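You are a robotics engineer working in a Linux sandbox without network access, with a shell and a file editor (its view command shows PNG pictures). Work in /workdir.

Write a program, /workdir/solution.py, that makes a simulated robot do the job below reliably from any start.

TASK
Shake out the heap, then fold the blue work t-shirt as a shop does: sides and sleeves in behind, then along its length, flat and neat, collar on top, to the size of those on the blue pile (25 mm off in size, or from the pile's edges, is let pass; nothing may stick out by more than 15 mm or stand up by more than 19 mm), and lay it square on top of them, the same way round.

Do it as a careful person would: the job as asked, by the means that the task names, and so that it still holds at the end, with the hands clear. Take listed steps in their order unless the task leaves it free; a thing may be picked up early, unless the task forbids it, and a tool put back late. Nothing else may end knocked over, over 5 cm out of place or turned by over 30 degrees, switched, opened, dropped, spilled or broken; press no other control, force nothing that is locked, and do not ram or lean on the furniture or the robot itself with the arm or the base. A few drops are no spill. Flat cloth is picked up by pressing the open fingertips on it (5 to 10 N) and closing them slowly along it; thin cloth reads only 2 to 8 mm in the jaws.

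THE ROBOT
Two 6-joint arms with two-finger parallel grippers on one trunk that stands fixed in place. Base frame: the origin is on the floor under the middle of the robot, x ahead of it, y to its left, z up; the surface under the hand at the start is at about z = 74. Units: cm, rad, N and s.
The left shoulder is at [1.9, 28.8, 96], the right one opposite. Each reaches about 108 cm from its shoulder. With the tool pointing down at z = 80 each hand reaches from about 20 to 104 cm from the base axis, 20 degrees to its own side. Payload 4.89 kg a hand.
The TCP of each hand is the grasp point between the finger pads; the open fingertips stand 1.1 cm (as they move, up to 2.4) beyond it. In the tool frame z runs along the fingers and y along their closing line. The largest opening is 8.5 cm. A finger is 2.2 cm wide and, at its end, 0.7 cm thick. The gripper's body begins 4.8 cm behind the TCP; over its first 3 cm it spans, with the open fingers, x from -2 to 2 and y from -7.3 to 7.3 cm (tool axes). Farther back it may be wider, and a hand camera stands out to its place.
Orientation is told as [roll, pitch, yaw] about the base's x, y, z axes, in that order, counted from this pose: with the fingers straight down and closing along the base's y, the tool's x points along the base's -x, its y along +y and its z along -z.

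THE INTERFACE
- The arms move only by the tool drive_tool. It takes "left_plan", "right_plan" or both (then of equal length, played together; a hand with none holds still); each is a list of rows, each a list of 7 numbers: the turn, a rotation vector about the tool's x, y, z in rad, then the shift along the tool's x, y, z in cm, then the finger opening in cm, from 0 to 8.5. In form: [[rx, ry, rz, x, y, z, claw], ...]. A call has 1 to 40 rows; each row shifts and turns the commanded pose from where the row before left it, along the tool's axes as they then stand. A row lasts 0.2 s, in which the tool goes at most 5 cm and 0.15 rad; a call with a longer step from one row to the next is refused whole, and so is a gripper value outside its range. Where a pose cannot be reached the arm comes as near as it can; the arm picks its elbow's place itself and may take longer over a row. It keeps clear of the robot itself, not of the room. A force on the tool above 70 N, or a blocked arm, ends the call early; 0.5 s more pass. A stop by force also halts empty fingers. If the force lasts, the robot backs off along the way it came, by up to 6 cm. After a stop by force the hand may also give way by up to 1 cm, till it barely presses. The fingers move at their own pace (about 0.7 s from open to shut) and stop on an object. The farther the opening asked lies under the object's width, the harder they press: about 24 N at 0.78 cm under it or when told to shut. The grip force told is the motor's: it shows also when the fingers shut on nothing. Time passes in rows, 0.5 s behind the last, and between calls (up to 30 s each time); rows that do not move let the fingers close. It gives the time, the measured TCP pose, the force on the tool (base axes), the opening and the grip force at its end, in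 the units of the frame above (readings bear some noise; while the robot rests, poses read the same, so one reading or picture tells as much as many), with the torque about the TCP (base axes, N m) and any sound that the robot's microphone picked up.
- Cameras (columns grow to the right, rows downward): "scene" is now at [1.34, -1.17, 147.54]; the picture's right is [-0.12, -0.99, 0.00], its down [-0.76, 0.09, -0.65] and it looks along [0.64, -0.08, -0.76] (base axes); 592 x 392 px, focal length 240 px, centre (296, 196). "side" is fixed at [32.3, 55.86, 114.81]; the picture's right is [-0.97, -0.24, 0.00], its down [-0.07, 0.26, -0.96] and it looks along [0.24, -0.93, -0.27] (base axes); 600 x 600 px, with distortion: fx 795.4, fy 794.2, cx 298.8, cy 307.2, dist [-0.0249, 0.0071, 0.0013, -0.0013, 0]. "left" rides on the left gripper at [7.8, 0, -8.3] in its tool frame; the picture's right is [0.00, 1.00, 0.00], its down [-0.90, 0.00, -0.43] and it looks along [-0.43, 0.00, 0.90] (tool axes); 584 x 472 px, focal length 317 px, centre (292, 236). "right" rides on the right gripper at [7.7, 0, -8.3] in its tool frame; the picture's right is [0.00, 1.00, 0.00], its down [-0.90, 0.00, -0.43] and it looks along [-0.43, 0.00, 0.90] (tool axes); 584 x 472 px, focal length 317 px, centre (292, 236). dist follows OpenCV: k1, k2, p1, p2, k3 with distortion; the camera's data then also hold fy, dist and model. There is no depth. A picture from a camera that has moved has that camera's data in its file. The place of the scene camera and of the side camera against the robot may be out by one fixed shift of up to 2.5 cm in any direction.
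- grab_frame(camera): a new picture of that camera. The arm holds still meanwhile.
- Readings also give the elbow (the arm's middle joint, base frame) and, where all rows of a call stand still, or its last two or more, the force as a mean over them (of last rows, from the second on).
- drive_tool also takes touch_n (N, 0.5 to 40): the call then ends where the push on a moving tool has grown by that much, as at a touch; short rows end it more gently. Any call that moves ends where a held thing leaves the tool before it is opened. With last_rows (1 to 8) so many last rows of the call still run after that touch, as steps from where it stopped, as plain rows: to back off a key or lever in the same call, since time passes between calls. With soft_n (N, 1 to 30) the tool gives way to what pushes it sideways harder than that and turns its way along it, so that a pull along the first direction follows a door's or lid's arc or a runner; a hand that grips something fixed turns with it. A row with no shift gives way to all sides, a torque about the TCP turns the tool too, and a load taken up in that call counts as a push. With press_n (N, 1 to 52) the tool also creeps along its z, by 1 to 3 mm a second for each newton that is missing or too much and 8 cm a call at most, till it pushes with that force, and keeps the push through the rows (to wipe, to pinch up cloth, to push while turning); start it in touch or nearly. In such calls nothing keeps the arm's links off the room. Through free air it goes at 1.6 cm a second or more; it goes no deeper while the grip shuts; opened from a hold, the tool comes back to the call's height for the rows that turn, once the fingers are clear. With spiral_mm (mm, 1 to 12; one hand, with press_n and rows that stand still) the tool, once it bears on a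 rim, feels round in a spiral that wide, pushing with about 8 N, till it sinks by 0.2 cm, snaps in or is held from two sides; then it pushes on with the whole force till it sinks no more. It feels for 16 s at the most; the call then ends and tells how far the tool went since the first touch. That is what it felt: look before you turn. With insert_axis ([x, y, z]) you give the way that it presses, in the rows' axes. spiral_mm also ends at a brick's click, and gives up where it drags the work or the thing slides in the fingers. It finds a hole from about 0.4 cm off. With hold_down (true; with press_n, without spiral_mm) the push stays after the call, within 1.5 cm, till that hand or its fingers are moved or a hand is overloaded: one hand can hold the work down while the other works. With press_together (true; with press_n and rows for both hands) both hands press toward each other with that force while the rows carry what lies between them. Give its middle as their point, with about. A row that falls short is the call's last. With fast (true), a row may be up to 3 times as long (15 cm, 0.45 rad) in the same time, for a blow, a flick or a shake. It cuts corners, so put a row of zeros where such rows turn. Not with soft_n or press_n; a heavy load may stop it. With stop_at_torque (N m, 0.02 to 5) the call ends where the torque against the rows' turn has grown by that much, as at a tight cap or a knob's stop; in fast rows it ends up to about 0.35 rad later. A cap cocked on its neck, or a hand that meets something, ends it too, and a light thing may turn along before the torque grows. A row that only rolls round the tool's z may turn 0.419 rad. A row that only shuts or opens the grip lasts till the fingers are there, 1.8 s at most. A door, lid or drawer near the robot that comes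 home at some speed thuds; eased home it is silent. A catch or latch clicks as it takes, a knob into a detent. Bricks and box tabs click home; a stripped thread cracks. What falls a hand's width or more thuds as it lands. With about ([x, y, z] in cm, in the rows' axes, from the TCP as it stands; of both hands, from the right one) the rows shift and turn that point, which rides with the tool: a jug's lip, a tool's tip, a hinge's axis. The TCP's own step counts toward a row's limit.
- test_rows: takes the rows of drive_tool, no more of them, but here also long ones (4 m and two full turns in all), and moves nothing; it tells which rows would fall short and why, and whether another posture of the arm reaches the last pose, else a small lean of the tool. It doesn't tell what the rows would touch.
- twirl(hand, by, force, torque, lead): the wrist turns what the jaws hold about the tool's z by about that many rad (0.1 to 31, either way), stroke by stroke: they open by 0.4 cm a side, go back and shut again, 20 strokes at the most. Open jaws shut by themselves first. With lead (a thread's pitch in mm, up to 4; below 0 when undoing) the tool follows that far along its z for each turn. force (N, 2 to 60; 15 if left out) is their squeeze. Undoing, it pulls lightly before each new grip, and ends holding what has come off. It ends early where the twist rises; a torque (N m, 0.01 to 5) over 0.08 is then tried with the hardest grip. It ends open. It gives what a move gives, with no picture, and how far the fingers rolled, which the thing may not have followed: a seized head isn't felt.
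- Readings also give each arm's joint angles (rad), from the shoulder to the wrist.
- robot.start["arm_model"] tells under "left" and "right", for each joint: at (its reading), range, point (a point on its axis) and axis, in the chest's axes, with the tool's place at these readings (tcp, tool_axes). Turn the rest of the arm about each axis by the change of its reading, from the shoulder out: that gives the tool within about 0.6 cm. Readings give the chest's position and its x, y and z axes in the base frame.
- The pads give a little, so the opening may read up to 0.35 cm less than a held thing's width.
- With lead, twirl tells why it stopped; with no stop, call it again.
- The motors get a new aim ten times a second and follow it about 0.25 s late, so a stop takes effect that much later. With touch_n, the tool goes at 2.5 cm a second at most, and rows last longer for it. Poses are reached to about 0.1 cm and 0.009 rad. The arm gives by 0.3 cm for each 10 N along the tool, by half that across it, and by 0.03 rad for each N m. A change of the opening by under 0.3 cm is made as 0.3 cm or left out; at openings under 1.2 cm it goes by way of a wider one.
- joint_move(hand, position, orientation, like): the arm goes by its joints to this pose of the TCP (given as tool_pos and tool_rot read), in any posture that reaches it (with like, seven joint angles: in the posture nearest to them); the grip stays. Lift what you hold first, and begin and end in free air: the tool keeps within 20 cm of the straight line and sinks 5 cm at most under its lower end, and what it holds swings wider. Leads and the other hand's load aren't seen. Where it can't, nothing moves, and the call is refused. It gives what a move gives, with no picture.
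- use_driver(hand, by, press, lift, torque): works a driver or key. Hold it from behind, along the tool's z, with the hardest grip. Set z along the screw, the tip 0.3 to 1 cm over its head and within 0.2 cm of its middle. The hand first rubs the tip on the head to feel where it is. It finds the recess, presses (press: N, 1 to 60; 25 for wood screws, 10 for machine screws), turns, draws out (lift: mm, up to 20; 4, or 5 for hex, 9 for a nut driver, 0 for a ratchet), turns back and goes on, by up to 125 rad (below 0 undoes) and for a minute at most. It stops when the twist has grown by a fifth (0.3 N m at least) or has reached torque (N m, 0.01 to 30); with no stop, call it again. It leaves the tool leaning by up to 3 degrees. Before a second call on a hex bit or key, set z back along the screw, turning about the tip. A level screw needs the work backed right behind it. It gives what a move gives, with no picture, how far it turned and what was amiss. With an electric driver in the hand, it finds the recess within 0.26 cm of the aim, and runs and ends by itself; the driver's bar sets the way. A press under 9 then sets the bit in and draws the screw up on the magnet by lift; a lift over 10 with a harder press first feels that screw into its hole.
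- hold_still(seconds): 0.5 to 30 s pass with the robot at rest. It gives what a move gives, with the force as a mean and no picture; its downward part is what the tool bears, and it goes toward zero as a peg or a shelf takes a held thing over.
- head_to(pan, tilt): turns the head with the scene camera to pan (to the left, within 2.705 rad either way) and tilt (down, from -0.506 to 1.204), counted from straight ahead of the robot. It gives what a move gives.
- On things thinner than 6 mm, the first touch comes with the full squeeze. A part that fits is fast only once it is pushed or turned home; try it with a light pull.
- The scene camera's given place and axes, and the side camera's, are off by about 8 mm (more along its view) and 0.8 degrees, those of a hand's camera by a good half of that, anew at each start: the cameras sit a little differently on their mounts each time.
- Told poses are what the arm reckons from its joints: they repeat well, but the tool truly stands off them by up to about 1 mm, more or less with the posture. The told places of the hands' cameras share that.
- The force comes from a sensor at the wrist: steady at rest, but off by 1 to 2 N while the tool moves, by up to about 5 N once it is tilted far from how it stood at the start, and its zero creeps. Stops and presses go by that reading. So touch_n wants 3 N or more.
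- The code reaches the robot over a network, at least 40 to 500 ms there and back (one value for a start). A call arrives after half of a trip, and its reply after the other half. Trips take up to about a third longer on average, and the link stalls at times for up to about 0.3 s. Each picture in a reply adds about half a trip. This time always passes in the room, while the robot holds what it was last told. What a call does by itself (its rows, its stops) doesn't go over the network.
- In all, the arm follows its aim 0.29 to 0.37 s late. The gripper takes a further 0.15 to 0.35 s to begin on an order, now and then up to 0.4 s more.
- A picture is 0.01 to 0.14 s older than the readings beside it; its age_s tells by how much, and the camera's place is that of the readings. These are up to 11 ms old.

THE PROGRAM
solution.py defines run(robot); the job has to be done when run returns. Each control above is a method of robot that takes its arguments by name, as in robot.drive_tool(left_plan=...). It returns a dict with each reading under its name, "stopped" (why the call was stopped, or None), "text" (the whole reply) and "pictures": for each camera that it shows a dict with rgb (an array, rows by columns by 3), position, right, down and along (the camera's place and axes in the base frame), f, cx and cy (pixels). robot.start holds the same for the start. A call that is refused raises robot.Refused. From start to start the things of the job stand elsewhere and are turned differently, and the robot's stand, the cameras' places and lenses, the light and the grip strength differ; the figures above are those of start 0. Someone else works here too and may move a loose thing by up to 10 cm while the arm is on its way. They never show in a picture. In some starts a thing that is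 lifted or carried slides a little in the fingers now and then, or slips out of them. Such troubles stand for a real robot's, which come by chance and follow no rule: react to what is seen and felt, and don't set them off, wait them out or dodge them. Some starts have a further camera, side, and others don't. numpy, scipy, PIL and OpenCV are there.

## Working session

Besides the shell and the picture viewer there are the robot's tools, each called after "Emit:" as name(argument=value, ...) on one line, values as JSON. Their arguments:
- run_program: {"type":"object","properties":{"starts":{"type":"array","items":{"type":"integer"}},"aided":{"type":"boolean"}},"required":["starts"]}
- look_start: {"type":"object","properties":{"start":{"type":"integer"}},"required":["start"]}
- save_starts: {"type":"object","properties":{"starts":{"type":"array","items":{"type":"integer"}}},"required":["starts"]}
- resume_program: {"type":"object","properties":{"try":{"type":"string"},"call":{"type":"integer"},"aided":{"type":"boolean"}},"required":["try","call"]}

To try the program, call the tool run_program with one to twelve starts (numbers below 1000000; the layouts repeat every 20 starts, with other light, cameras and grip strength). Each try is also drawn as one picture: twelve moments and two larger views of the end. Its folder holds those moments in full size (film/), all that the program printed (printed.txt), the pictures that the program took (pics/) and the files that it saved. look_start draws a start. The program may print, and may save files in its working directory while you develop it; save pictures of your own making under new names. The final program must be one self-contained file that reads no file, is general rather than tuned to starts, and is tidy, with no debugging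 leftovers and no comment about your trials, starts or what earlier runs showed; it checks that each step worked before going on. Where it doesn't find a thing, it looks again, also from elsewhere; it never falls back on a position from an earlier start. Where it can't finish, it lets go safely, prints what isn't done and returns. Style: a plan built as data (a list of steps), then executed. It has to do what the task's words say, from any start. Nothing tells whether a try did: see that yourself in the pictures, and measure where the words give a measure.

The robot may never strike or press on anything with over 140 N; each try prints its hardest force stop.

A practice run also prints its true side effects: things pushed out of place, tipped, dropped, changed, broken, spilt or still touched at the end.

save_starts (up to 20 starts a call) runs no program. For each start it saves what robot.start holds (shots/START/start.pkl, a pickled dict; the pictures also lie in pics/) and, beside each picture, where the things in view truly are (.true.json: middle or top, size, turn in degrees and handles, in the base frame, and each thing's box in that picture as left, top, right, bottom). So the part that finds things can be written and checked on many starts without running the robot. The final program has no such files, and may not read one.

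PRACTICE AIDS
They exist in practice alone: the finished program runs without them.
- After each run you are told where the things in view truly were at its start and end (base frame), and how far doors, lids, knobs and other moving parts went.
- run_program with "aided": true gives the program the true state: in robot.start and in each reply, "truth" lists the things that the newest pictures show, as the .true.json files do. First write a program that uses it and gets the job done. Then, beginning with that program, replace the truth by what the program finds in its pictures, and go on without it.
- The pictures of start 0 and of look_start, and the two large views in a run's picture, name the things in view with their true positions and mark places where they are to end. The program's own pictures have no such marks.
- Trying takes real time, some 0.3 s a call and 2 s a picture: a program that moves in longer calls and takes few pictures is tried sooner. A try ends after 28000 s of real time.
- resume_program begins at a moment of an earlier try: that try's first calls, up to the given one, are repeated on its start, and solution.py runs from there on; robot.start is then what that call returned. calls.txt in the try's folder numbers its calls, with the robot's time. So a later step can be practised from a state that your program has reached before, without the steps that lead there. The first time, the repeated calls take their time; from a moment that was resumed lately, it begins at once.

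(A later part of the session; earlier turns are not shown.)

```bash
cd /workdir; ls; wc -l src/*.py; cat mk.sh; cat src/a_head.py
```

```text
dev
log.txt
mk.sh
pics
runs
shots
solution.py
src
start0
texts.txt
tmp
   298 src/a_head.py
   220 src/b_see.py
   629 src/c_job.py
  1147 src/final.py
   108 src/hooks.py
  2402 total
#!/bin/bash
# usage: mk.sh [extra python lines for practice]
cd /workdir; cat src/a_head.py src/b_see.py src/c_job.py > src/final.py; cat src/final.py src/hooks.py > solution.py; for l in "$@"; do echo "$l" >> solution.py; done
"""Shakes out a heaped t-shirt, folds it to the size of the pile beside it and lays it on that pile.

Lengths are in cm and angles in rad, in the robot's base frame. On a shirt, "along" counts from the
collar's points toward the hem and "across" from the middle line.
"""
from dataclasses import dataclass
from functools import partial
from itertools import combinations
from typing import Callable

import cv2
import numpy as np
from numpy.lib.stride_tricks import sliding_window_view
from scipy import ndimage, optimize, stats
from scipy.spatial.transform import Rotation

HANDS = ('left', 'right')
SIDE = {'left': 1, 'right': -1}
OTHER = {'left': 'right', 'right': 'left'}
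BENCH_Z = 74.0
BENCH_X = (33.0, 108.0)
BENCH_Y = (-54.0, 70.0)
FINGERTIP = 2.4                                 # beyond the TCP, with the jaws shut
EMPTY = 0.12                                    # shut jaws that read less hold nothing


class Setback(Exception):
    """A step has not come off; the message says what was seen or felt."""


def expect(condition, otherwise):
    if not condition:
        raise Setback(otherwise)


def size(v):
    return np.linalg.norm(v, axis=-1)


def unit(v):
    return np.asarray(v, float) / max(size(v), 1e-9)


def heading(angle):
    return np.array([np.cos(angle), np.sin(angle)])


def angle_of(v):
    return float(np.arctan2(v[1], v[0]))


def left_of(v):
    return np.array([-v[1], v[0]])


def nearest_angle(angle, middle, period=2 * np.pi):
    """The angle, give or take whole periods, that is nearest to middle."""
    return (angle - middle + period / 2) % period - period / 2 + middle


@dataclass
class Frame:
    """A place and a direction on the bench, with the length and width of what lies there."""
    origin: np.ndarray
    angle: float
    length: float = 0.0
    width: float = 0.0

    @property
    def axes(self):
        return np.array([heading(self.angle), left_of(heading(self.angle))])

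    @property
    def middle(self):
        return self.at(self.length / 2)

    def at(self, along, across=0.0):
        return self.origin + np.array([along, across]) @ self.axes

    def local(self, points):
        return (points - self.origin) @ self.axes.T

    def covers(self, points, margin=0.0):
        offsets = np.abs(self.local(points) - [self.length / 2, 0])
        return (offsets < np.array([self.length, self.width]) / 2 + margin).all(-1)


# ---------------------------------------------------------------- moving

DOWN = np.diag([-1.0, 1.0, -1.0])


def tool_axes(yaw, lean):
    """Tool axes for fingers turned by yaw, then tipped toward the horizontal vector lean."""
    return (Rotation.from_rotvec([lean[1], -lean[0], 0]) * Rotation.from_rotvec([0, 0, yaw])).as_matrix() @ DOWN


def arm_base(hand):
    return np.array([6.0, 42.0 * SIDE[hand]])


def arm_plane(hand, point, lean=(0, 0)):
    """The direction of the upright plane that an arm bends in, and how far out in it the wrist is."""
    wrist = np.asarray(point[:2]) - 24.2 * np.sin(size(lean)) * unit(lean) - arm_base(hand)
    aside = np.arcsin(min(13.3 / size(wrist), 1))
    return angle_of(wrist) + SIDE[hand] * aside, size(wrist) * np.cos(aside)


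def stretch(hand, point, lean):
    """The distance from shoulder to wrist that a tool pose asks of an arm (81.7 cm is a straight arm)."""
    tilt = size(lean)
    direction, radius = arm_plane(hand, point, lean)
    tipped = np.arctan2(np.sin(tilt) * unit(lean) @ heading(direction), np.cos(tilt))
    return np.hypot(radius - 10 * np.cos(tipped), point[2] - 96 + 24.2 * np.cos(tilt) - 10 * np.sin(tipped))


def lean_for(hand, point, wish=(0, 0)):
    """The lean nearest to wish that has a point in reach and keeps the wrist off the trunk and the walls."""
    out = np.asarray(point[:2]) - arm_base(hand)
    lean = np.array(wish, float)
    lean -= unit(out) * max(lean @ unit(out) - np.arcsin(np.clip((size(out) - 34) / 24.2, 0, 1)), 0)
    aside = point[1] * SIDE[hand] - (49 if hand == 'left' else 38)
    lean[1] = SIDE[hand] * max(lean[1] * SIDE[hand], min(aside / 22, 0.8))
    if stretch(hand, point, lean) <= 78.5:
        return lean
    leans = np.linspace(lean, unit(out) * 1.2, 41)
    return leans[np.argmin([max(stretch(hand, point, lean), 78.5) for lean in leans])]


def middle_yaw(hand, point, lean):
    """The yaw at which an arm's last joint is in the middle of its range."""
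    tipped = Rotation.from_rotvec([lean[1], -lean[0], 0])
    normal = np.r_[left_of(heading(arm_plane(hand, point, lean)[0])), 0]
    return angle_of(np.cross(tipped.inv().apply(normal), [0, 0, 1]))


def within_reach(hand, point):
    """The point, drawn toward the arm's base as far as it must be."""
    out = np.r_[unit(np.asarray(point[:2]) - arm_base(hand)), 0]
    for _ in range(3):
        point = point - out * max(stretch(hand, point, lean_for(hand, point)) - 80.8, 0)
    return point


def room_for(points):
    """How much room is left with each hand at its point on the bench; below 0 if they cannot both get there."""
    lines = []
    for h in HANDS:
        lean = lean_for(h, [*points[h], BENCH_Z + 3])
        lines.append(np.linspace(arm_base(h), points[h] - 24.2 * np.sin(size(lean)) * unit(lean), 25))
    apart = size(lines[0][:, None] - lines[1][None]).min()
    return min(apart - 17, *(107 - size(points[h] - arm_base(h)) for h in HANDS))


def to(point=None, yaw=None, lean=None, claw=None, by=None):
    """One hand's aim. What is left out stays; at a new point the tool stands upright if it can."""
    return dict(point=point, yaw=yaw, lean=lean, claw=claw, by=by)


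def to_tips(lean):
    """The way from the TCP to the shut fingertips."""
    return FINGERTIP * tool_axes(0, lean)[:, 2]


def tips_at(point, z, lean=(0, 0), **aim):
    """The aim that puts the shut fingertips at a point."""
    return to(np.r_[point, z] - to_tips(lean), lean=lean, **aim)


def parked(hand):
    return to([38, 46 if hand == 'left' else -38, 132], 0, claw=4)


def each(hands=HANDS, **aim):
    return {h: to(**aim) for h in hands}


class Arms:
    """Turns lists of waypoints into drive_tool rows. A waypoint is a dict: hand -> to(...), and
    optionally 'step' (cm a row) and 'rows' (at least so many)."""

    def __init__(self, robot):
        self.robot, self.reading = robot, robot.start
        self.half_turn = {h: 0.0 for h in HANDS}
        self.mount_error = {camera: np.zeros(6) for camera in (*HANDS, 'scene')}
        self._take_stock()

    def _take_stock(self):
        """Takes the jaws' aim and the wrists' winding from the readings, as after a call that was cut short."""
        self.claw = {h: 0.0 if self.width(h) < 1.2 else min(self.width(h), 8.5) for h in HANDS}
        self.yaw = {h: middle_yaw(h, self.place(h), self.lean(h)) for h in HANDS}

    def call(self, control, **arguments):
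        reply = getattr(self.robot, control)(**arguments)
        if 'left_tool_pos' in reply:
            self.reading = reply
        return reply

    def picture(self, camera):
        return balanced(self.call('grab_frame', camera=camera)['pictures'][camera])

    def place(self, hand):
        return np.array(self.reading[hand + '_tool_pos'], float)

    def axes(self, hand):
        return Rotation.from_euler('xyz', self.reading[hand + '_tool_rot']).as_matrix() @ DOWN

    def tip(self, hand):
        return self.place(hand) + FINGERTIP * self.axes(hand)[:, 2]

    def width(self, hand):
        return self.reading[hand + '_grip_width']

    def holds(self, hand):
        return self.claw[hand] == 0 and self.width(hand) > EMPTY

    def span(self):
        return size(self.place('left') - self.place('right'))

    def lean(self, hand):
        fingers = self.axes(hand)[:, 2]
        return unit(fingers[:2]) * np.arccos(np.clip(-fingers[2], -1, 1))

    def state(self, hand):
        """x, y, z, yaw, lean x, lean y, claw."""
        lean = self.lean(hand)
        upright = Rotation.from_rotvec([-lean[1], lean[0], 0]).as_matrix() @ self.axes(hand)
        return np.r_[self.place(hand), nearest_angle(angle_of(-upright[:2, 0]), self.yaw[hand]), lean, self.claw[hand]]

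    def abreast(self, middle, z, span, angle=0.0, spin=np.pi / 2, inward=0.0, **way):
        """A waypoint for both hands, side by side across angle, with the fingers tipped inward. What they
        pinch trails behind them at spin 0, hangs at a quarter turn and lies ahead of them at a half turn."""
        line = Frame(np.asarray(middle, float), angle)
        return {**way, **{h: tips_at(line.at(0, SIDE[h] * span / 2), z - FINGERTIP, -SIDE[h] * inward * line.axes[1],
                                     yaw=angle - SIDE[h] * spin + self.half_turn[h]) for h in HANDS}}

    @staticmethod
    def _aim(hand, state, aim):
        state = state.copy()
        if aim['point'] is not None:
            state[:3], state[4:6] = aim['point'], 0
        if aim['by'] is not None:
            state[:3] += aim['by']
        for key, where in (('yaw', 3), ('lean', slice(4, 6)), ('claw', 6)):
            if aim[key] is not None:
                state[where] = aim[key]
        if aim['point'] is not None or (aim['by'] is not None and size(aim['by']) > 1):
            wish, tips = state[4:6].copy(), state[:3] + to_tips(state[4:6])
            for _ in range(3):                  # a lean that has to change turns about the fingertips
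                state[:3] = within_reach(hand, tips - to_tips(state[4:6]))
                state[4:6] = lean_for(hand, state[:3], wish)
            middle = middle_yaw(hand, state[:3], state[4:6])
            state[3] = np.clip(state[3], middle - 2.95, middle + 2.95)
        return state

    def _rows(self, hand, track):
        point, axes, rows = self.place(hand), self.axes(hand), []
        for state in track:
            new = tool_axes(state[3], state[4:6])
            row = np.r_[Rotation.from_matrix(axes.T @ new).as_rotvec(), axes.T @ (state[:3] - point), state[6]]
            rows.append(row.tolist())
            point, axes = state[:3], new
        self.yaw[hand], self.claw[hand] = track[-1][3], float(track[-1][6])
        return rows

    def withdrawn(self, hands=HANDS):
        """Waypoints that draw the hands out from under the shelf and park them."""
        return [{h: to(by=[min(68 - self.place(h)[0], 0), 0, 2]) for h in hands}, {h: parked(h) for h in hands}]

    def move(self, waypoints, ease=1, **options):
        """Plays the waypoints, in fast rows unless options are given. Each change of speed is spread over
        ease rows, so that what hangs does not swing. Returns whether a touch ended it."""
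        step, turn = (4.0, 0.12) if options else (11.0, 0.33)
        hands = [h for h in HANDS if any(h in way for way in waypoints)]
        now = {h: self.state(h) for h in hands}
        track = {h: [now[h]] * (ease - 1) for h in hands}
        for way in waypoints:
            aim = {h: self._aim(h, now[h], way.get(h, to())) for h in hands}
            changes = np.array([aim[h] - now[h] for h in hands])
            count = max(way.get('rows', 1), *size(changes[:, :3]) / way.get('step', step), *size(changes[:, 3:6]) / turn)
            for h in hands:
                states = np.linspace(now[h], aim[h], int(np.ceil(count - 1e-6)) + 1)[1:]
                states[:, 6] = aim[h][6]
                track[h] += list(states)
            now = aim
        track = {h: sliding_window_view(track[h] + [now[h]] * (ease - 1), ease, axis=0).mean(-1) for h in hands}
        for first in range(0, len(track[hands[0]]), 40):
            part = {h: track[h][first:first + 40] for h in hands}
            plans = {h + '_plan': self._rows(h, part[h]) for h in hands}
            stopped = self.call('drive_tool', **plans, **(options or dict(fast=True)))['stopped']
            if stopped and 'touch_n' in options:
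                return True
            if stopped or not (options or all(size(self.place(h) - part[h][-1][:3]) < 4 for h in hands)):
                self._take_stock()
                raise Setback(stopped or 'a hand has fallen short of its aim')
        return False
```

```bash
cd /workdir; cat src/b_see.py
```

```text
# ---------------------------------------------------------------- seeing

PIXELS = 4.0                                    # of the plan view, per cm
CORNER = np.array([16.0, -64.0])                # base x, y of the plan view's first pixel
GRID = CORNER + np.stack(np.indices((392, 568)), -1) / PIXELS
NEAR_BENCH = (GRID > [BENCH_X[0] - 4, BENCH_Y[0] - 1]).all(-1) & (GRID < [BENCH_X[1] + 1, BENCH_Y[1]]).all(-1)
RIB_PITCH = 1.24
SHIRT_LENGTH = 68.0
NECKLINE = np.array([(2.4, 0), (2.0, 4.0), (0.2, 7.9), (1.8, 9.7), (6.8, 21.0)])    # along, across


def project(picture, points):
    """The columns and rows at which a picture shows points in space."""
    rays = points - picture['position']
    scale = picture['f'] / np.maximum(rays @ picture['along'], 1e-3)
    return np.array([picture['cx'] + scale * (rays @ picture['right']), picture['cy'] + scale * (rays @ picture['down'])])


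def resample(pictures, points):
    """What the pictures show at a grid of points in space, blended, and where any of them shows it."""
    total, weights = np.zeros(points.shape), np.zeros(points.shape[:2])
    for picture in pictures:
        u, v = project(picture, points)
        rgb = np.ascontiguousarray(picture['rgb'])
        margin = np.min([u, rgb.shape[1] - 1 - u, v, picture.get('last_row', rgb.shape[0] - 1) - v], 0)
        weight = np.clip(margin / 25, 0, 1) ** 2
        total += weight[..., None] * cv2.remap(rgb, u.astype('f'), v.astype('f'), cv2.INTER_LINEAR)
        weights += weight
    return (total / np.maximum(weights, 1e-9)[..., None]).astype('f'), weights > 0


def plan_view(pictures, z, every=1):
    grid = GRID[::every, ::every]
    return resample(pictures, np.dstack([grid, np.full(grid.shape[:2], z)]))


def blueness(colours):
    return (colours[..., 2] - colours[..., 0]) / (colours[..., 2] + colours[..., 0] + 12)


def balanced(picture):
    """The picture with its colour cast taken out, so that the bench is grey."""
    view, valid = plan_view([picture], BENCH_Z, every=4)
    colours = view[valid & NEAR_BENCH[::4, ::4] & (np.abs(blueness(view) + 0.05) < 0.17)]
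    if len(colours) < 50:
        return dict(picture)
    grey = np.median(colours[colours[:, 1] > 0.85 * np.percentile(colours[:, 1], 90)], 0)
    return {**picture, 'rgb': (picture['rgb'] * grey[1] / grey).astype('f')}


def remounted(picture, error):
    """The picture with its camera shifted and turned along its own right, down and along axes."""
    axes = np.array([picture['right'], picture['down'], picture['along']]).T
    right, down, along = (axes @ Rotation.from_rotvec(error[3:6]).as_matrix()).T
    return {**picture, 'position': picture['position'] + axes @ error[:3], 'right': right, 'down': down, 'along': along}


def camera_aim(camera_point, tilt, yaw=0.0):
    """The aim that puts a hand's camera at a point, looking down and by tilt ahead."""
    lean = heading(yaw) * (tilt - 0.444)
    return to(np.asarray(camera_point) - tool_axes(yaw, lean) @ [7.8, 0, -8.3], yaw, lean, 8.5)


def hand_picture(arms, hand):
    """A hand camera's picture, marked to be used only above the fingertips."""
    picture = remounted(arms.picture(hand), arms.mount_error[hand])
    picture['last_row'] = picture['cy'] + 0.12 * picture['f']
    return picture


def look_down(arms, over, tilts=(0.19, 0.72)):
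    """Pictures from the left hand's camera, high over a point, with the right hand out of the way."""
    pictures = []
    for tilt in tilts:
        arms.move([dict(left=camera_aim([*over, 126], tilt), right=parked('right'))])
        pictures.append(hand_picture(arms, 'left'))
    return pictures


def blue(view):
    view = cv2.GaussianBlur(view, (0, 0), 0.8)
    return (blueness(view) > 0.19) & (view[..., 1] < 150)


def patches(mask):
    """A mask's separate patches with their holes filled, the largest first."""
    labels, count = ndimage.label(ndimage.binary_opening(mask, iterations=2))
    areas = np.bincount(labels.ravel(), minlength=count + 1)[1:]
    return [ndimage.binary_fill_holes(labels == 1 + k) for k in np.argsort(-areas)[:4] if areas[k] > 40 * PIXELS ** 2]


def depth_in(mask):
    """How many pixels inside a mask's outline each pixel lies; below 0 outside."""
    return ndimage.distance_transform_edt(mask) - ndimage.distance_transform_edt(~mask)


def area(mask):
    return mask.sum() / PIXELS ** 2


def polygon(mask, tolerance):
    """The corners of a mask's outline, counter-clockwise."""
    contours, _ = cv2.findContours(mask.astype('u1'), cv2.RETR_EXTERNAL, cv2.CHAIN_APPROX_NONE)
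    corners = CORNER + cv2.approxPolyDP(max(contours, key=len), tolerance * PIXELS, True)[:, 0, ::-1] / PIXELS
    return corners if cv2.contourArea(corners.astype('f'), True) > 0 else corners[::-1]


def box_round(mask, angle=0.0, trim=0.6):
    """The snuggest rectangle round a mask, but for stray bits, lying roughly along angle."""
    points, boxes = GRID[mask][::3], []
    for turn in angle + np.radians(np.arange(-40, 40, 0.5)):
        box = Frame(np.zeros(2), turn)
        low, high = np.percentile(box.local(points), [trim, 100 - trim], axis=0)
        length, width = (high - low) / (1 - trim / 50)
        boxes.append(Frame(box.at(*(low + high) / 2 - [length / 2, 0]), turn, length, width))
    return min(boxes, key=lambda box: box.length * box.width)


def fit_neck(mask, guess, half_width, turn):
    """Fits the line of collar and shoulders to a mask's outline. Returns its frame and mean misfit."""
    across = np.arange(-half_width, half_width + 0.1, 0.5)
    line = np.c_[np.interp(np.abs(across), NECKLINE[:, 1], NECKLINE[:, 0]), across]
    inside = depth_in(mask) / PIXELS

    def frame(shift):
        return Frame(guess.at(*shift[:2]), guess.angle + turn * shift[2])

    def misfit(shift):
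        neck = frame(shift)
        return ndimage.map_coordinates(inside, ((neck.origin + line @ neck.axes - CORNER) * PIXELS).T, order=1)

    fits = [optimize.least_squares(misfit, [0, shift, 0], loss='soft_l1', f_scale=0.4, diff_step=1e-3, max_nfev=25)
            for shift in (-6, -3, 0.1, 3, 6)]
    best = min(fits, key=lambda fit: fit.cost)
    return frame(best.x), np.abs(best.fun).mean()


def collar_frame(mask, angle):
    """The frame of a shirt whose sides are folded in, from the collar along roughly angle; the collar's misfit."""
    box = box_round(mask, angle)
    neck, misfit = fit_neck(mask, Frame(box.at(-2), box.angle), box.width / 2 - 2, turn=0)
    start = box.local(neck.origin)[0]
    return Frame(box.at(start), box.angle, box.length - start, box.width), misfit


def print_spot(view, mask):
    """The middle of the orange print within a mask, if it shows there."""
    orange = np.clip(cv2.GaussianBlur(view[..., 0] - view[..., 1], (0, 0), 1) - 5, 0, None) * mask
    return (GRID * orange[..., None]).sum((0, 1)) / orange.sum() if area(orange > 0) > 5 else None


def rib_directions(view, mask):
    """The knit's ribs run from collar to hem. Gives their direction, doubled, as a complex number up to 1."""
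    def smooth(image, cm):
        return cv2.GaussianBlur(image.astype('f'), (0, 0), cm * PIXELS)

    inner = ndimage.binary_erosion(mask & blue(view), iterations=2)
    grey = np.log(view.sum(2) + 30)
    grey = np.clip(grey - smooth(grey * inner, 0.6) / (smooth(inner, 0.6) + 1e-3), -0.03, 0.03) * inner
    places, total, weights = np.stack(np.indices(mask.shape), -1) / PIXELS, 0, 1e-30
    for angle in np.radians(np.arange(0, 180, 10)):
        phase = (places @ left_of(heading(angle))).astype('f') * (2 * np.pi / RIB_PITCH)
        weight = (smooth(grey * np.cos(phase), 1.5) ** 2 + smooth(grey * np.sin(phase), 1.5) ** 2).astype(float) ** 2
        total, weights = total + weight * np.exp(2j * angle), weights + weight
    return total / weights * inner


def bite_at(mask, corner, depth=1.4):
    """Where to pinch a corner of the cloth."""
    cloth = GRID[mask]
    near = cloth[size(cloth - corner) < size(cloth - corner).min() + 6]
    close = near[size(near - corner) < size(near - corner).min() + 2.5]
    tip = close[np.argmax(close @ (corner - near.mean(0)))]
    return tip + depth * unit(near[size(near - tip) < 4].mean(0) - tip)


def corner_pairs(view, mask, just_held):
    """Pairs of outline corners, best first, by how likely they are the hem's ends or the two sleeves:
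    sharp corners on a line across the ribs, best of all with a straight edge of the hem's length between."""
    cloth, ribs = GRID[mask], rib_directions(view, mask)[mask]
    corners = polygon(mask, 1.3)
    sharpness = [1 - (size(cloth - corner) < 6).sum() / (np.pi * (6 * PIXELS) ** 2 / 2) for corner in corners]
    pairs = []
    for i, j in combinations([k for k, sharp in enumerate(sharpness) if sharp > 0.22], 2):
        ends = corners[[i, j]]
        length = size(ends[1] - ends[0])
        chord = Frame(ends[0], angle_of(ends[1] - ends[0]), length, 12)
        band = chord.covers(cloth)
        if length < 30 or band.sum() < 3 * length * PIXELS ** 2:
            continue
        crossing = -(ribs[band] * np.exp(-2j * chord.angle)).real.sum() / max(np.count_nonzero(ribs[band]), 1)
        bulge = min(np.abs(chord.local(part)[:, 1]).max() for part in (corners[i:j + 1], np.r_[corners[j:], corners[:i + 1]]))
        hem = (crossing > 0.35) * np.clip(2 - bulge / 3, 0, 1) * np.clip(1.3 - abs(length - 47) / 12, 0, 1)
        again = just_held is not None and size(ends[:, None] - just_held[None]).min(1).max() < 12
        pairs.append((crossing + hem + min(sharpness[i], 0.5) + min(sharpness[j], 0.5) + length / 200 - 2 * again, ends))
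    return sorted(pairs, key=lambda pair: -pair[0])


def edge(frame, mask, along, side):
    """How far out from the middle line the cloth reaches, on one side."""
    local = frame.local(GRID[mask])
    across = np.sort(side * local[np.abs(local[:, 0] - along) < 1, 1])
    return across[-4] if len(across) > 8 else 0.0


def far_end(frame, mask, across, half_width=1.5):
    """How far along the cloth reaches, in one lane."""
    local = frame.local(GRID[mask])
    along = np.sort(local[np.abs(local[:, 1] - across) < half_width, 0])
    return along[-int(4 * half_width)] if len(along) > 8 * half_width else 0.0


def crease_line(frame, mask, side):
    """A straight line through what shows of a side's crease: how far out it lies, as a function of along."""
    along = np.arange(9, 55, 2)
    out = np.array([edge(frame, mask, place, side) for place in along])
    expect(np.count_nonzero(out > 9) > 7, 'the crease is not to be seen')
    return np.poly1d(stats.theilslopes(out[out > 9], along[out > 9], method='joint')[:2])
```

```bash
cd /workdir; sed -n 1,420p src/c_job.py
```

```text
# ---------------------------------------------------------------- handling cloth

HANG_AT, HANG_Z = np.array([46.0, -2.0]), 150.0
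TUNE = dict(first=(2.0, 1.1), goal=0.2, taper=0.5, short=9.4, turn=0.045, dy=1.7, dx=-0.4)
ONE_CORNER = 0.6                                # jaws wider than this hold more than one corner
ALL_LAYERS = 0.5                                # jaws narrower than this hold only part of a folded shirt


@dataclass
class Job:
    """What the steps know and hand on to one another."""
    arms: Arms
    pile: Frame = None
    pile_z: float = BENCH_Z + 3
    shirt: Frame = None
    cloth: np.ndarray = None                    # where the shirt was last seen in the plan view
    corners: dict = None                        # where each hand is to take it up
    just_held: np.ndarray = None
    depth: float = 60.0                         # how far down it last hung
    by_hem: bool = False
    print_seen: bool = False
    print_at: np.ndarray = None                 # along and across, on the folded shirt
    on_pile: bool = False
    setbacks: int = 0


def shirt_in(job, pictures, z=BENCH_Z + 0.4):
    """The plan view of some pictures, and the shirt's patch in it, which is empty if they do not show it."""
    view, valid = plan_view(pictures, z)
    valid &= NEAR_BENCH & ~job.pile.covers(GRID, 2.5)
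    for camera in (picture['position'] for picture in pictures):
        valid &= ~job.pile.covers(GRID + (camera[:2] - GRID) * (job.pile_z - z) / (camera[2] - z), 2)
    return view, max(patches(blue(view) & valid), key=area, default=np.zeros_like(valid))


def survey(job, z=BENCH_Z + 0.4):
    """Looks for the shirt from over the middle of the bench and, failing that, from farther left."""
    pictures = []
    for y in (-9, 32):
        pictures += look_down(job.arms, (53, y))
        view, job.cloth = shirt_in(job, pictures, z)
        if area(job.cloth) > 150:
            return view, job.cloth
    raise Setback('the shirt is not to be seen on the bench')


def can_pinch(job, points):
    """Whether points are on the bench, in reach and clear of the pile."""
    reach = np.min([size(points - arm_base(h)) for h in HANDS], 0)
    return (points > [BENCH_X[0] + 0.5, BENCH_Y[0] + 4]).all(-1) & (reach < 106) & ~job.pile.covers(points, 4.5)


def press_and_close(arms, grips, z, opening, force):
    """Presses the open fingertips on the cloth and closes them along it; grips is hand -> (point, yaw)."""
    aside, over, near, down, nudge = {}, {}, {}, {}, {}
    for hand, (point, yaw) in grips.items():
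        lean = lean_for(hand, [*point, z + 3])
        if size(lean) > 0.01:                   # both fingertips have to stay level with the bench
            radial = nearest_angle(angle_of(lean), yaw, np.pi)
            yaw = radial + np.clip(yaw - radial, -0.8, 0.8)
            lean = heading(yaw) * (lean @ lean) / (heading(yaw) @ lean)
        tilt = size(lean)
        low = tips_at(point + unit(lean) * min(3 * tilt, 1) * 0.8 * np.cos(tilt),
                      z + 0.75 - 0.75 * (opening / 7) ** 2 * np.cos(tilt) + 1.1 * np.sin(tilt), lean)['point']
        aside[hand] = to([min(point[0], 70), SIDE[hand] * max(SIDE[hand] * point[1], 16), z + 28], yaw, claw=opening)
        over[hand], near[hand], down[hand] = (to(np.add(low, [0, 0, up]), yaw, lean, opening) for up in (11, 2, 0))
        nudge[hand] = np.r_[0.12 * heading(yaw), 0]
    arms.move([aside] * (len(grips) - 1) + [over, near, {**down, 'rows': 2}])
    closing = [opening, opening, *np.linspace(opening, 1.2, 5)[1:]]
    arms.move([{h: to(by=nudge[h] * (-1) ** k, claw=claw) for h in grips} for k, claw in enumerate(closing)]
              + [each(grips, claw=0), each(grips)], press_n=force)


def pinch(arms, grips, body, z=BENCH_Z, opening=4.0, force=7, least=EMPTY):
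    """Pinches the cloth. A hand whose jaws close to less than least tries again, nearer to the point body."""
    for tries_left in (2, 1, 0):
        press_and_close(arms, grips, z, opening, force)
        grips = {h: (point + unit(body - point), yaw) for h, (point, yaw) in grips.items() if arms.width(h) <= least}
        if not (grips and tries_left):
            break
        arms.move([each(grips, claw=opening), each(grips, by=[0, 0, 5])])
    expect(all(arms.holds(h) for h in grips), 'a pinch has caught no cloth')


def slide_and_close(arms, frame, bites, opening):
    """Slides one finger along the bench against a side edge and shuts the other finger on it.
    bites is hand -> (along, across) in frame, where the fingertips end."""
    over, down, slide = {}, {}, {}
    for h, bite in bites.items():
        inward, point = -np.sign(bite[1]) * frame.axes[1], frame.at(*bite)
        lean = lean_for(h, [*point, BENCH_Z + 3], 0.6 * inward)
        middle = middle_yaw(h, point, lean)
        yaw = np.clip(nearest_angle(frame.angle + np.pi, -SIDE[h] * np.pi / 2), middle - 2.9, middle + 2.9)
        lowest = min((tool_axes(yaw, lean) @ [x, y * (opening / 2 + 0.7), FINGERTIP - 1.3 * (opening / 8.5) ** 2])[2]
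                     for x in (-1.1, 1.1) for y in (-1, 1))
        low = np.r_[tips_at(point - 2 * inward, 0, lean)['point'][:2], BENCH_Z + 0.15 - lowest]
        over[h], down[h] = to(low + [*(-2 * inward), 9], yaw, lean, opening), to(low, yaw, lean, opening)
        slide[h] = np.r_[inward, 0]
    arms.move([{h: to([min(over[h]['point'][0], 70), SIDE[h] * 20 - 8, 105], over[h]['yaw'], claw=opening) for h in bites},
               over, {**down, 'step': 3}, {}])
    strokes = [(0, opening)] + [(2 / 3, opening)] * 3 + [(0.12, claw) for claw in np.linspace(opening, 1.2, 4)[1:]] + [(0, 0)] * 2
    arms.move([{h: to(by=way * slide[h], claw=claw) for h in bites} for way, claw in strokes], press_n=3)


def slip_out(ways, opening):
    """Waypoints that open the jaws, draw them out from the cloth and lift them; ways is hand -> vector."""
    return [each(ways, claw=opening), {'rows': 3, **{h: to(by=[*way, 0.35]) for h, way in ways.items()}}, each(ways, by=[0, 0, 12])]


def scoop(arms, frame, bites, opening, least=EMPTY):
    """Takes hold of side edges. A hand whose jaws close to less than least tries again, farther in."""
    for tries_left in (1, 0):
        slide_and_close(arms, frame, bites, opening)
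        bites = {h: (along, across - 0.6 * np.sign(across)) for h, (along, across) in bites.items() if arms.width(h) <= least}
        if not (bites and tries_left):
            break
        arms.move(slip_out({h: 4 * np.sign(across) * frame.axes[1] for h, (_, across) in bites.items()}, opening))
    expect(all(arms.holds(h) for h in bites), 'a hand has missed the edge')


def pinch_pair(arms, points, body):
    """Pinches an edge with both hands, closing along the line between them; body is a point on the rest."""
    angle = angle_of(-left_of(points['left'] - points['right']))
    spin = np.pi * ((body - points['left']) @ heading(angle) > 0)
    grips = {}
    for h in HANDS:
        yaw = angle - SIDE[h] * spin
        arms.half_turn[h] = SIDE[h] * np.pi * (abs(yaw - arm_plane(h, points[h])[0]) > 3.5)
        grips[h] = points[h], yaw + arms.half_turn[h]
    pinch(arms, grips, body)


def farthest_tip(job, cloth, anchor):
    points = GRID[cloth & can_pinch(job, GRID)]
    expect(len(points), 'no tip of the shirt lies free')
    return points[np.argmax(size(points - anchor))]


def pinch_tip(job, hand, cloth, anchor):
    """Pinches the tip of the cloth that lies farthest from anchor, after a close look at it."""
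    tip = farthest_tip(job, cloth, anchor)
    slant = np.clip((size(tip - arm_base(hand)) - 72) / 35, 0, 0.7)
    job.arms.move([{hand: camera_aim([tip[0] - 30 * np.tan(slant), np.clip(tip[1], -36, 47), BENCH_Z + 30], 0.26 + slant)}])
    _, close = shirt_in(job, [hand_picture(job.arms, hand)], BENCH_Z + 0.7)
    close &= can_pinch(job, GRID)
    if area(close & (size(GRID - tip) < 11)) > 2:
        cloth, tip = close, farthest_tip(job, close & (size(GRID - tip) < 11), anchor)
    job.arms.half_turn[hand] = 0.0
    yaw = nearest_angle(angle_of(tip - anchor) + np.pi / 2, 0, np.pi)
    pinch(job.arms, {hand: (bite_at(cloth & can_pinch(job, GRID), tip, 1.8), yaw)}, GRID[cloth].mean(0), opening=4.5)


def shaking(hands):
    return [each(hands, by=[0, 0, -14]), each(hands, by=[0, 0, 14])] * 2


def hanging_view(arms, top):
    """The scene camera's view of the upright plane that the shirt hangs in. Returns it, the shirt's patch,
    and for each pixel how far down from top and how far across it lies (not a number where unseen)."""
    down, across = np.meshgrid(np.arange(12, 88, 1 / PIXELS), np.arange(-30, 19, 1 / PIXELS), indexing='ij')
    view, valid = resample([arms.picture('scene')],
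                           np.dstack([np.full(down.shape, HANG_AT[0]), HANG_AT[1] + across, top - FINGERTIP - down]))
    found = [mask for mask in patches(blue(view) & valid) if down[mask].min() < 24]
    expect(found, 'the shirt does not hang from the hands')
    return view, found[0], np.where(valid, down, np.nan), across


def trail(arms, hand):
    """Shakes the shirt from one hand and lowers it sideways, so that its lowest tip trails on the bench."""
    side, top = SIDE[hand], HANG_Z + 8
    arms.move([{hand: to(by=[0, 0, 8]), OTHER[hand]: to(by=[0, 0, 8], claw=4.5)},
               {hand: to([52, (arms.place(hand)[1] + HANG_AT[1]) / 2, 122], 0), OTHER[hand]: parked(OTHER[hand])},
               {hand: to([*HANG_AT, top])}, *shaking([hand]), {'rows': 3}])
    expect(arms.holds(hand), 'the shirt has slipped from the hand')
    _, cloth, down, _ = hanging_view(arms, top)
    start, end = (-20, 21) if hand == 'left' else (9, -32)
    z = min(BENCH_Z + np.nanmax(down[cloth]) + 7, top)
    arms.move([{hand: to([50, start, z])}, {'rows': 2},
               {hand: to([58, end, max(z - 46, BENCH_Z + 10)], lean=(0, -0.4 * side)), 'step': 7}])


def hang(job):
    """Hangs the shirt taut between the hands, shakes it, and sees how it hangs."""
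    arms = job.arms
    span = np.clip(arms.span() - 3, 24, 64)
    arms.move([each(by=[0, 0, 10]), arms.abreast(HANG_AT + [9, 0], 108, span), arms.abreast(HANG_AT, HANG_Z, span)])
    arms.move([{'step': 1, **{h: to(by=[0, SIDE[h] * (82 - span) / 2, 0]) for h in HANDS}}], touch_n=3.5)
    span = arms.span() - 1.2
    arms.move([arms.abreast(HANG_AT, HANG_Z, span), *shaking(HANDS), {'rows': 3}])
    expect(all(arms.holds(h) for h in HANDS), 'the shirt has slipped from a hand')
    view, cloth, down, across = hanging_view(arms, HANG_Z)
    shoulders = [np.nanmax(down[cloth & (np.abs(across - lane) < 2)], initial=0) for lane in (-16, 16)]
    body = (np.abs(across) < 15) & (down < 48)
    upright = abs(np.angle(rib_directions(view, cloth)[body].mean())) < 0.3
    job.depth = np.nanmax(down[cloth])
    job.by_hem = 42.5 < span < 51.5 and 58 < job.depth < 78 and min(shoulders) > 49 and cloth[body].mean() > 0.95 and upright
    job.print_seen = area(cloth & ~blue(view) & (np.abs(across) < 12)) > 8


def drag_on(arms, lane, span, short, high):
    """Waypoints that lower the hanging shirt before the bench and draw it on, the hands ending at lane's
    origin. They stay high over the bench till they are short of the end."""
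    def way(x, z, **how):
        return arms.abreast(lane.at((x - lane.origin[0]) / np.cos(lane.angle)), z, span, lane.angle, **how)

    before, end = BENCH_X[0] - 6, lane.origin[0]
    return [way(before, HANG_Z, step=8), {'rows': 2}, way(before, HANG_Z - 20), way(before + 18, BENCH_Z + 22, step=8),
            way(end - short, BENCH_Z + high, spin=0.4, step=8), way(end, BENCH_Z + 3.9, spin=0, step=5)]


def put_down(job, waypoints):
    """Plays the waypoints, lets go with both hands and notes where."""
    job.arms.move([*waypoints, each(claw=4.5), each(by=[0, 0, 12])])
    job.just_held = np.array([job.arms.place(h)[:2] for h in HANDS])
    job.arms.move(job.arms.withdrawn())


def spread(job):
    """Lays the hanging shirt out on the bench; the left hand comes down only beyond the pile."""
    span = job.arms.span()
    lane = Frame(np.array([0, max(-13, span / 2 - 42)]), 0.0)
    in_the_way = GRID[job.pile.covers(GRID) & (GRID[..., 1] < lane.origin[1] + span / 2 + 6)]
    lane.origin[0] = min(max(BENCH_X[0] + job.depth + 10, in_the_way[:, 0].max(initial=78) + 12), 101)
    put_down(job, drag_on(job.arms, lane, span, short=5, high=11))


def align_scene_camera(job):
    """Finds how the scene camera sits, so that it shows the shirt's outline where the hand's camera saw it."""
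    picture = job.arms.picture('scene')
    inside = depth_in(ndimage.binary_fill_holes(blue(picture['rgb'])))
    outline = np.insert(GRID[depth_in(job.cloth) == 1][::3], 2, BENCH_Z + 0.5, axis=1)
    doubt = np.array([1.5, 1.5, 1.5, 0.015, 0.015, 0.015])

    def misfit(error):
        pixels = project(remounted(picture, error * doubt), outline)
        return np.r_[ndimage.map_coordinates(inside, pixels[::-1], order=1, mode='nearest'), error]

    job.arms.mount_error['scene'] = optimize.least_squares(misfit, np.zeros(6), loss='soft_l1').x * doubt


def roll_in(job, side, along):
    """Draws a turned side farther over till the scene camera shows its crease where it belongs.
    along is hand -> where it holds the side. The second crease makes up for the first."""
    arms, shirt = job.arms, job.shirt
    places = np.array(list(along.values()))
    goal = job.pile.width / 2 + TUNE['goal'] - TUNE['taper'] * (places > 40)
    if side < 0:
        goal -= np.clip(crease_line(shirt, job.cloth, 1)(places) - goal, -1, 1)
    for _ in range(3):
        _, cloth = shirt_in(job, [remounted(arms.picture('scene'), arms.mount_error['scene'])], BENCH_Z + 0.7)
        slid = np.median([edge(shirt, job.cloth, place, -side) - edge(shirt, cloth, place, -side) for place in range(42, 62, 2)])
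        excess = crease_line(shirt, cloth, side)(places) - np.clip(slid, -2, 2) - goal
        if excess.max() < 0.3:
            return
        pulls = np.outer(2 * np.clip(excess, 0, 3), [*(-side * shirt.axes[1]), 0])
        arms.move([{'step': 2.5, **{h: to(by=pull) for h, pull in zip(along, pulls)}}])


# ---------------------------------------------------------------- the pile

def see_pile(job, pictures):
    """The frame of the neat rectangle of cloth that the pictures show; once the pile is known, of one like it."""
    view, valid = plan_view(pictures, job.pile_z - 0.6)
    for mask in patches(blue(view) & valid & NEAR_BENCH):
        box, known = box_round(mask, np.pi), job.pile
        if 600 < area(mask) > 0.9 * box.length * box.width and box.length < 50:
            seen = collar_frame(mask, np.pi)[0]
            if known is None or (size(seen.middle - known.middle) < 22
                                 and max(abs(seen.length - known.length), abs(seen.width - known.width)) < 1.6):
                return seen
    return None


def over_pile(job):
    return look_down(job.arms, job.pile.middle, (0.02, 0.5))


def look_at_pile(job):
    """Measures the pile anew; the last measure stands while the shirt lies on or against the pile."""
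    if not job.on_pile:
        job.pile = see_pile(job, over_pile(job)) or job.pile


def calibrate(job):
    """Finds how the left hand's camera sits on its mount, from several views of the print on the pile."""
    pictures, spots = [], []
    for offset, tilt, yaw in (((0, 0, 46), 0.5, 0), ((0, 0, 46), 0.1, 0), ((0, -30, 46), 0.15, 0), ((0, -6, 24), 0.4, 0),
                              ((0, -6, 24), 0.1, -1.5), ((-12, -20, 44), -0.25, -1.5), ((6, -6, 44), 0.2, -2.6),
                              ((0, -4, 44), 0.3, -1.3)):
        job.arms.move([dict(left=camera_aim(np.r_[job.pile.middle, job.pile_z] + offset, tilt, yaw))])
        picture = job.arms.picture('left')
        picture['last_row'] = picture['cy'] + 0.2 * picture['f']
        view, valid = plan_view([picture], job.pile_z)
        spot = print_spot(view, valid & job.pile.covers(GRID, -4))
        if spot is not None and valid[size(GRID - spot) < 6.5].all():
            pictures.append(picture)
            spots.append(np.r_[spot, job.pile_z])

    def misfit(guess):
        errors = [project(remounted(p, guess), np.r_[guess[6:], job.pile_z]) - project(p, s) for p, s in zip(pictures, spots)]
        return np.r_[np.ravel(errors) / 0.5, guess[:6] / [0.5, 0.5, 1.5, 0.008, 0.008, 0.008]]

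    if len(pictures) >= 4:
        job.arms.mount_error['left'] = optimize.least_squares(misfit, np.r_[np.zeros(6), spots[0][:2]]).x[:6]


# ---------------------------------------------------------------- the steps

def find_pile(job):
    arms, job.pile = job.arms, None
    arms.call('head_to', pan=0.0, tilt=0.8)
    for y in (40, 15, -15):
        job.pile = job.pile or see_pile(job, look_down(arms, (53, y)))
    expect(job.pile, 'the pile is not to be seen')
    arms.move([dict(left=tips_at(job.pile.middle, BENCH_Z + 11, yaw=0, claw=0))])
    expect(arms.move([dict(left=to(by=[0, 0, -10]), step=1)], touch_n=3), 'the top of the pile is not to be felt')
    job.pile_z = arms.place('left')[2] - FINGERTIP
    arms.move([dict(left=to(by=[0, 0, 10], claw=4))])
    calibrate(job)


def take_first_tip(job):
    """Pinches the shirt at a tip, another one after each setback, or off the pile. Returns which hand has it."""
    try:
        _, cloth = survey(job)
    except Setback:
        expect(job.on_pile, 'the shirt is not to be seen')
        pinch(job.arms, {'left': (job.pile.at(job.pile.length - 5), 0)}, job.pile.middle, z=job.pile_z + 0.7, opening=5)
        return 'left'
    anchor = GRID[cloth].mean(0) + 25 * heading(2.4 * job.setbacks) * (job.setbacks > 0)
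    hand = 'left' if farthest_tip(job, cloth, anchor)[1] > 10 else 'right'
    if hand == 'right':
        job.arms.move([dict(left=parked('left'))])
    pinch_tip(job, hand, cloth, anchor)
    return hand


def shake_out(job):
    """Goes from tip to lowest tip, hand to hand, till two far corners are held; then spreads the shirt."""
    arms, hand = job.arms, take_first_tip(job)
    for turn in range(4):
        trail(arms, hand)
        job.on_pile = False
        thin, anchor = arms.width(hand) < ONE_CORNER, arms.place(hand)[:2]
        _, cloth = shirt_in(job, [arms.picture('scene')])
        hand = OTHER[hand]
        pinch_tip(job, hand, cloth & (SIDE[hand] * (GRID[..., 1] - anchor[1]) > 17), anchor)
        if turn > 0 and thin:
            break
    hang(job)
    spread(job)


def take_hem(job):
    """Takes up the likeliest pair of corners; if that is not the hem, spreading from it lays the hem bare."""
    for tries_left in (3, 2, 1, 0):
        job.just_held = np.array(list(job.corners.values()))
        pinch_pair(job.arms, job.corners, GRID[job.cloth].mean(0))
        hang(job)
        if job.by_hem or not tries_left:
            return
        spread(job)
        corners_lie_open(job)


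def turn_round(job):
    """If the front faces the robot, lays the hem down pointing away from it and changes hands."""
    arms, span = job.arms, job.arms.span()
    if not job.print_seen:
        return
    put_down(job, [arms.abreast((53, -22), 145, span - 2, 0.7, step=9), arms.abreast((55, -25), 113, span, 0.9, step=8),
                   arms.abreast((61, -17), 92, span, 1.3, 1.0, step=7), arms.abreast((64, 0), 77.6, span, np.pi / 2, 0, step=6)])
    _, cloth = survey(job)
    corners = {h: bite_at(cloth, held + [0, 3] + 3 * unit(held - job.just_held.mean(0)))
               for h, held in zip(HANDS, job.just_held[::-1])}
    pinch_pair(arms, corners, GRID[cloth].mean(0))
    hang(job)


def lay_face_down(job):
    """Lays the shirt out beside the pile, collar near."""
    beside = GRID[job.pile.covers(GRID) & (np.abs(GRID[..., 0] - BENCH_X[0] - 18) < 8)][:, 1].min(initial=32) - 36
    lane = Frame(np.array([BENCH_X[0] + 66.5, -4.0]), np.arctan2(-4 - beside, 47))
    put_down(job, drag_on(job.arms, lane, job.arms.span(), short=15, high=8))
    job.shirt = lane


def fold_side(job, side):
    """Turns one side over the back, taut between a hand at the sleeve and a hand at the hem."""
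    arms, shirt, cloth = job.arms, job.shirt, job.cloth
    far, near = HANDS[::side]
    outward = side * shirt.axes[1]
    along = {near: 3 + max(range(12, 20), key=lambda place: edge(shirt, cloth, place, side)),
             far: far_end(shirt, cloth, side * 20) - 1.8}
    bite = {h: edge(shirt, cloth, along[h], side) - 1.5 for h in HANDS}
    hinge = {near: job.pile.width / 2 + TUNE['first'][0], far: job.pile.width / 2 + TUNE['first'][1]}

    def take(hand):
        pinch(arms, {hand: (shirt.at(along[hand], side * bite[hand]), shirt.angle)}, shirt.middle, opening=3.5)

    def over(hand, turn):
        end_height, lean, taut = (3.0, 0.8, -0.5) if hand == near else (1.8, 0, 0.5)
        radius = bite[hand] - hinge[hand]
        point = shirt.at(along[hand] + taut * np.sin(turn), side * (hinge[hand] + radius * np.cos(turn)))
        return tips_at(point, BENCH_Z + 0.8 * radius * np.sin(turn) + end_height * turn / np.pi, outward * lean)

    arms.move([{h: parked(h) for h in HANDS}])
    align_scene_camera(job)
    take(near)
    arms.move([{near: tips_at(shirt.at(along[near], side * 23), BENCH_Z + max(bite[near] - 23, 4), outward * 0.8)},
               {far: to([*shirt.at(along[far] - 22, side * 34), BENCH_Z + 22], shirt.angle)}])
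    take(far)
    arms.move([{'step': 5, **{h: over(h, turn) for h in HANDS}} for turn in np.linspace(1.0, np.pi, 6)])
    expect(all(arms.holds(h) for h in HANDS), 'the side has slipped from a hand')
    roll_in(job, side, along)
    arms.move([{near: to(claw=2.2), far: to(claw=3.5)},
               {near: to(by=[*(-3 * outward), 2.5]), far: to(by=[*(-2 * outward), 0.4]), 'rows': 2}, each(by=[0, 0, 9]),
               *arms.withdrawn()])
```

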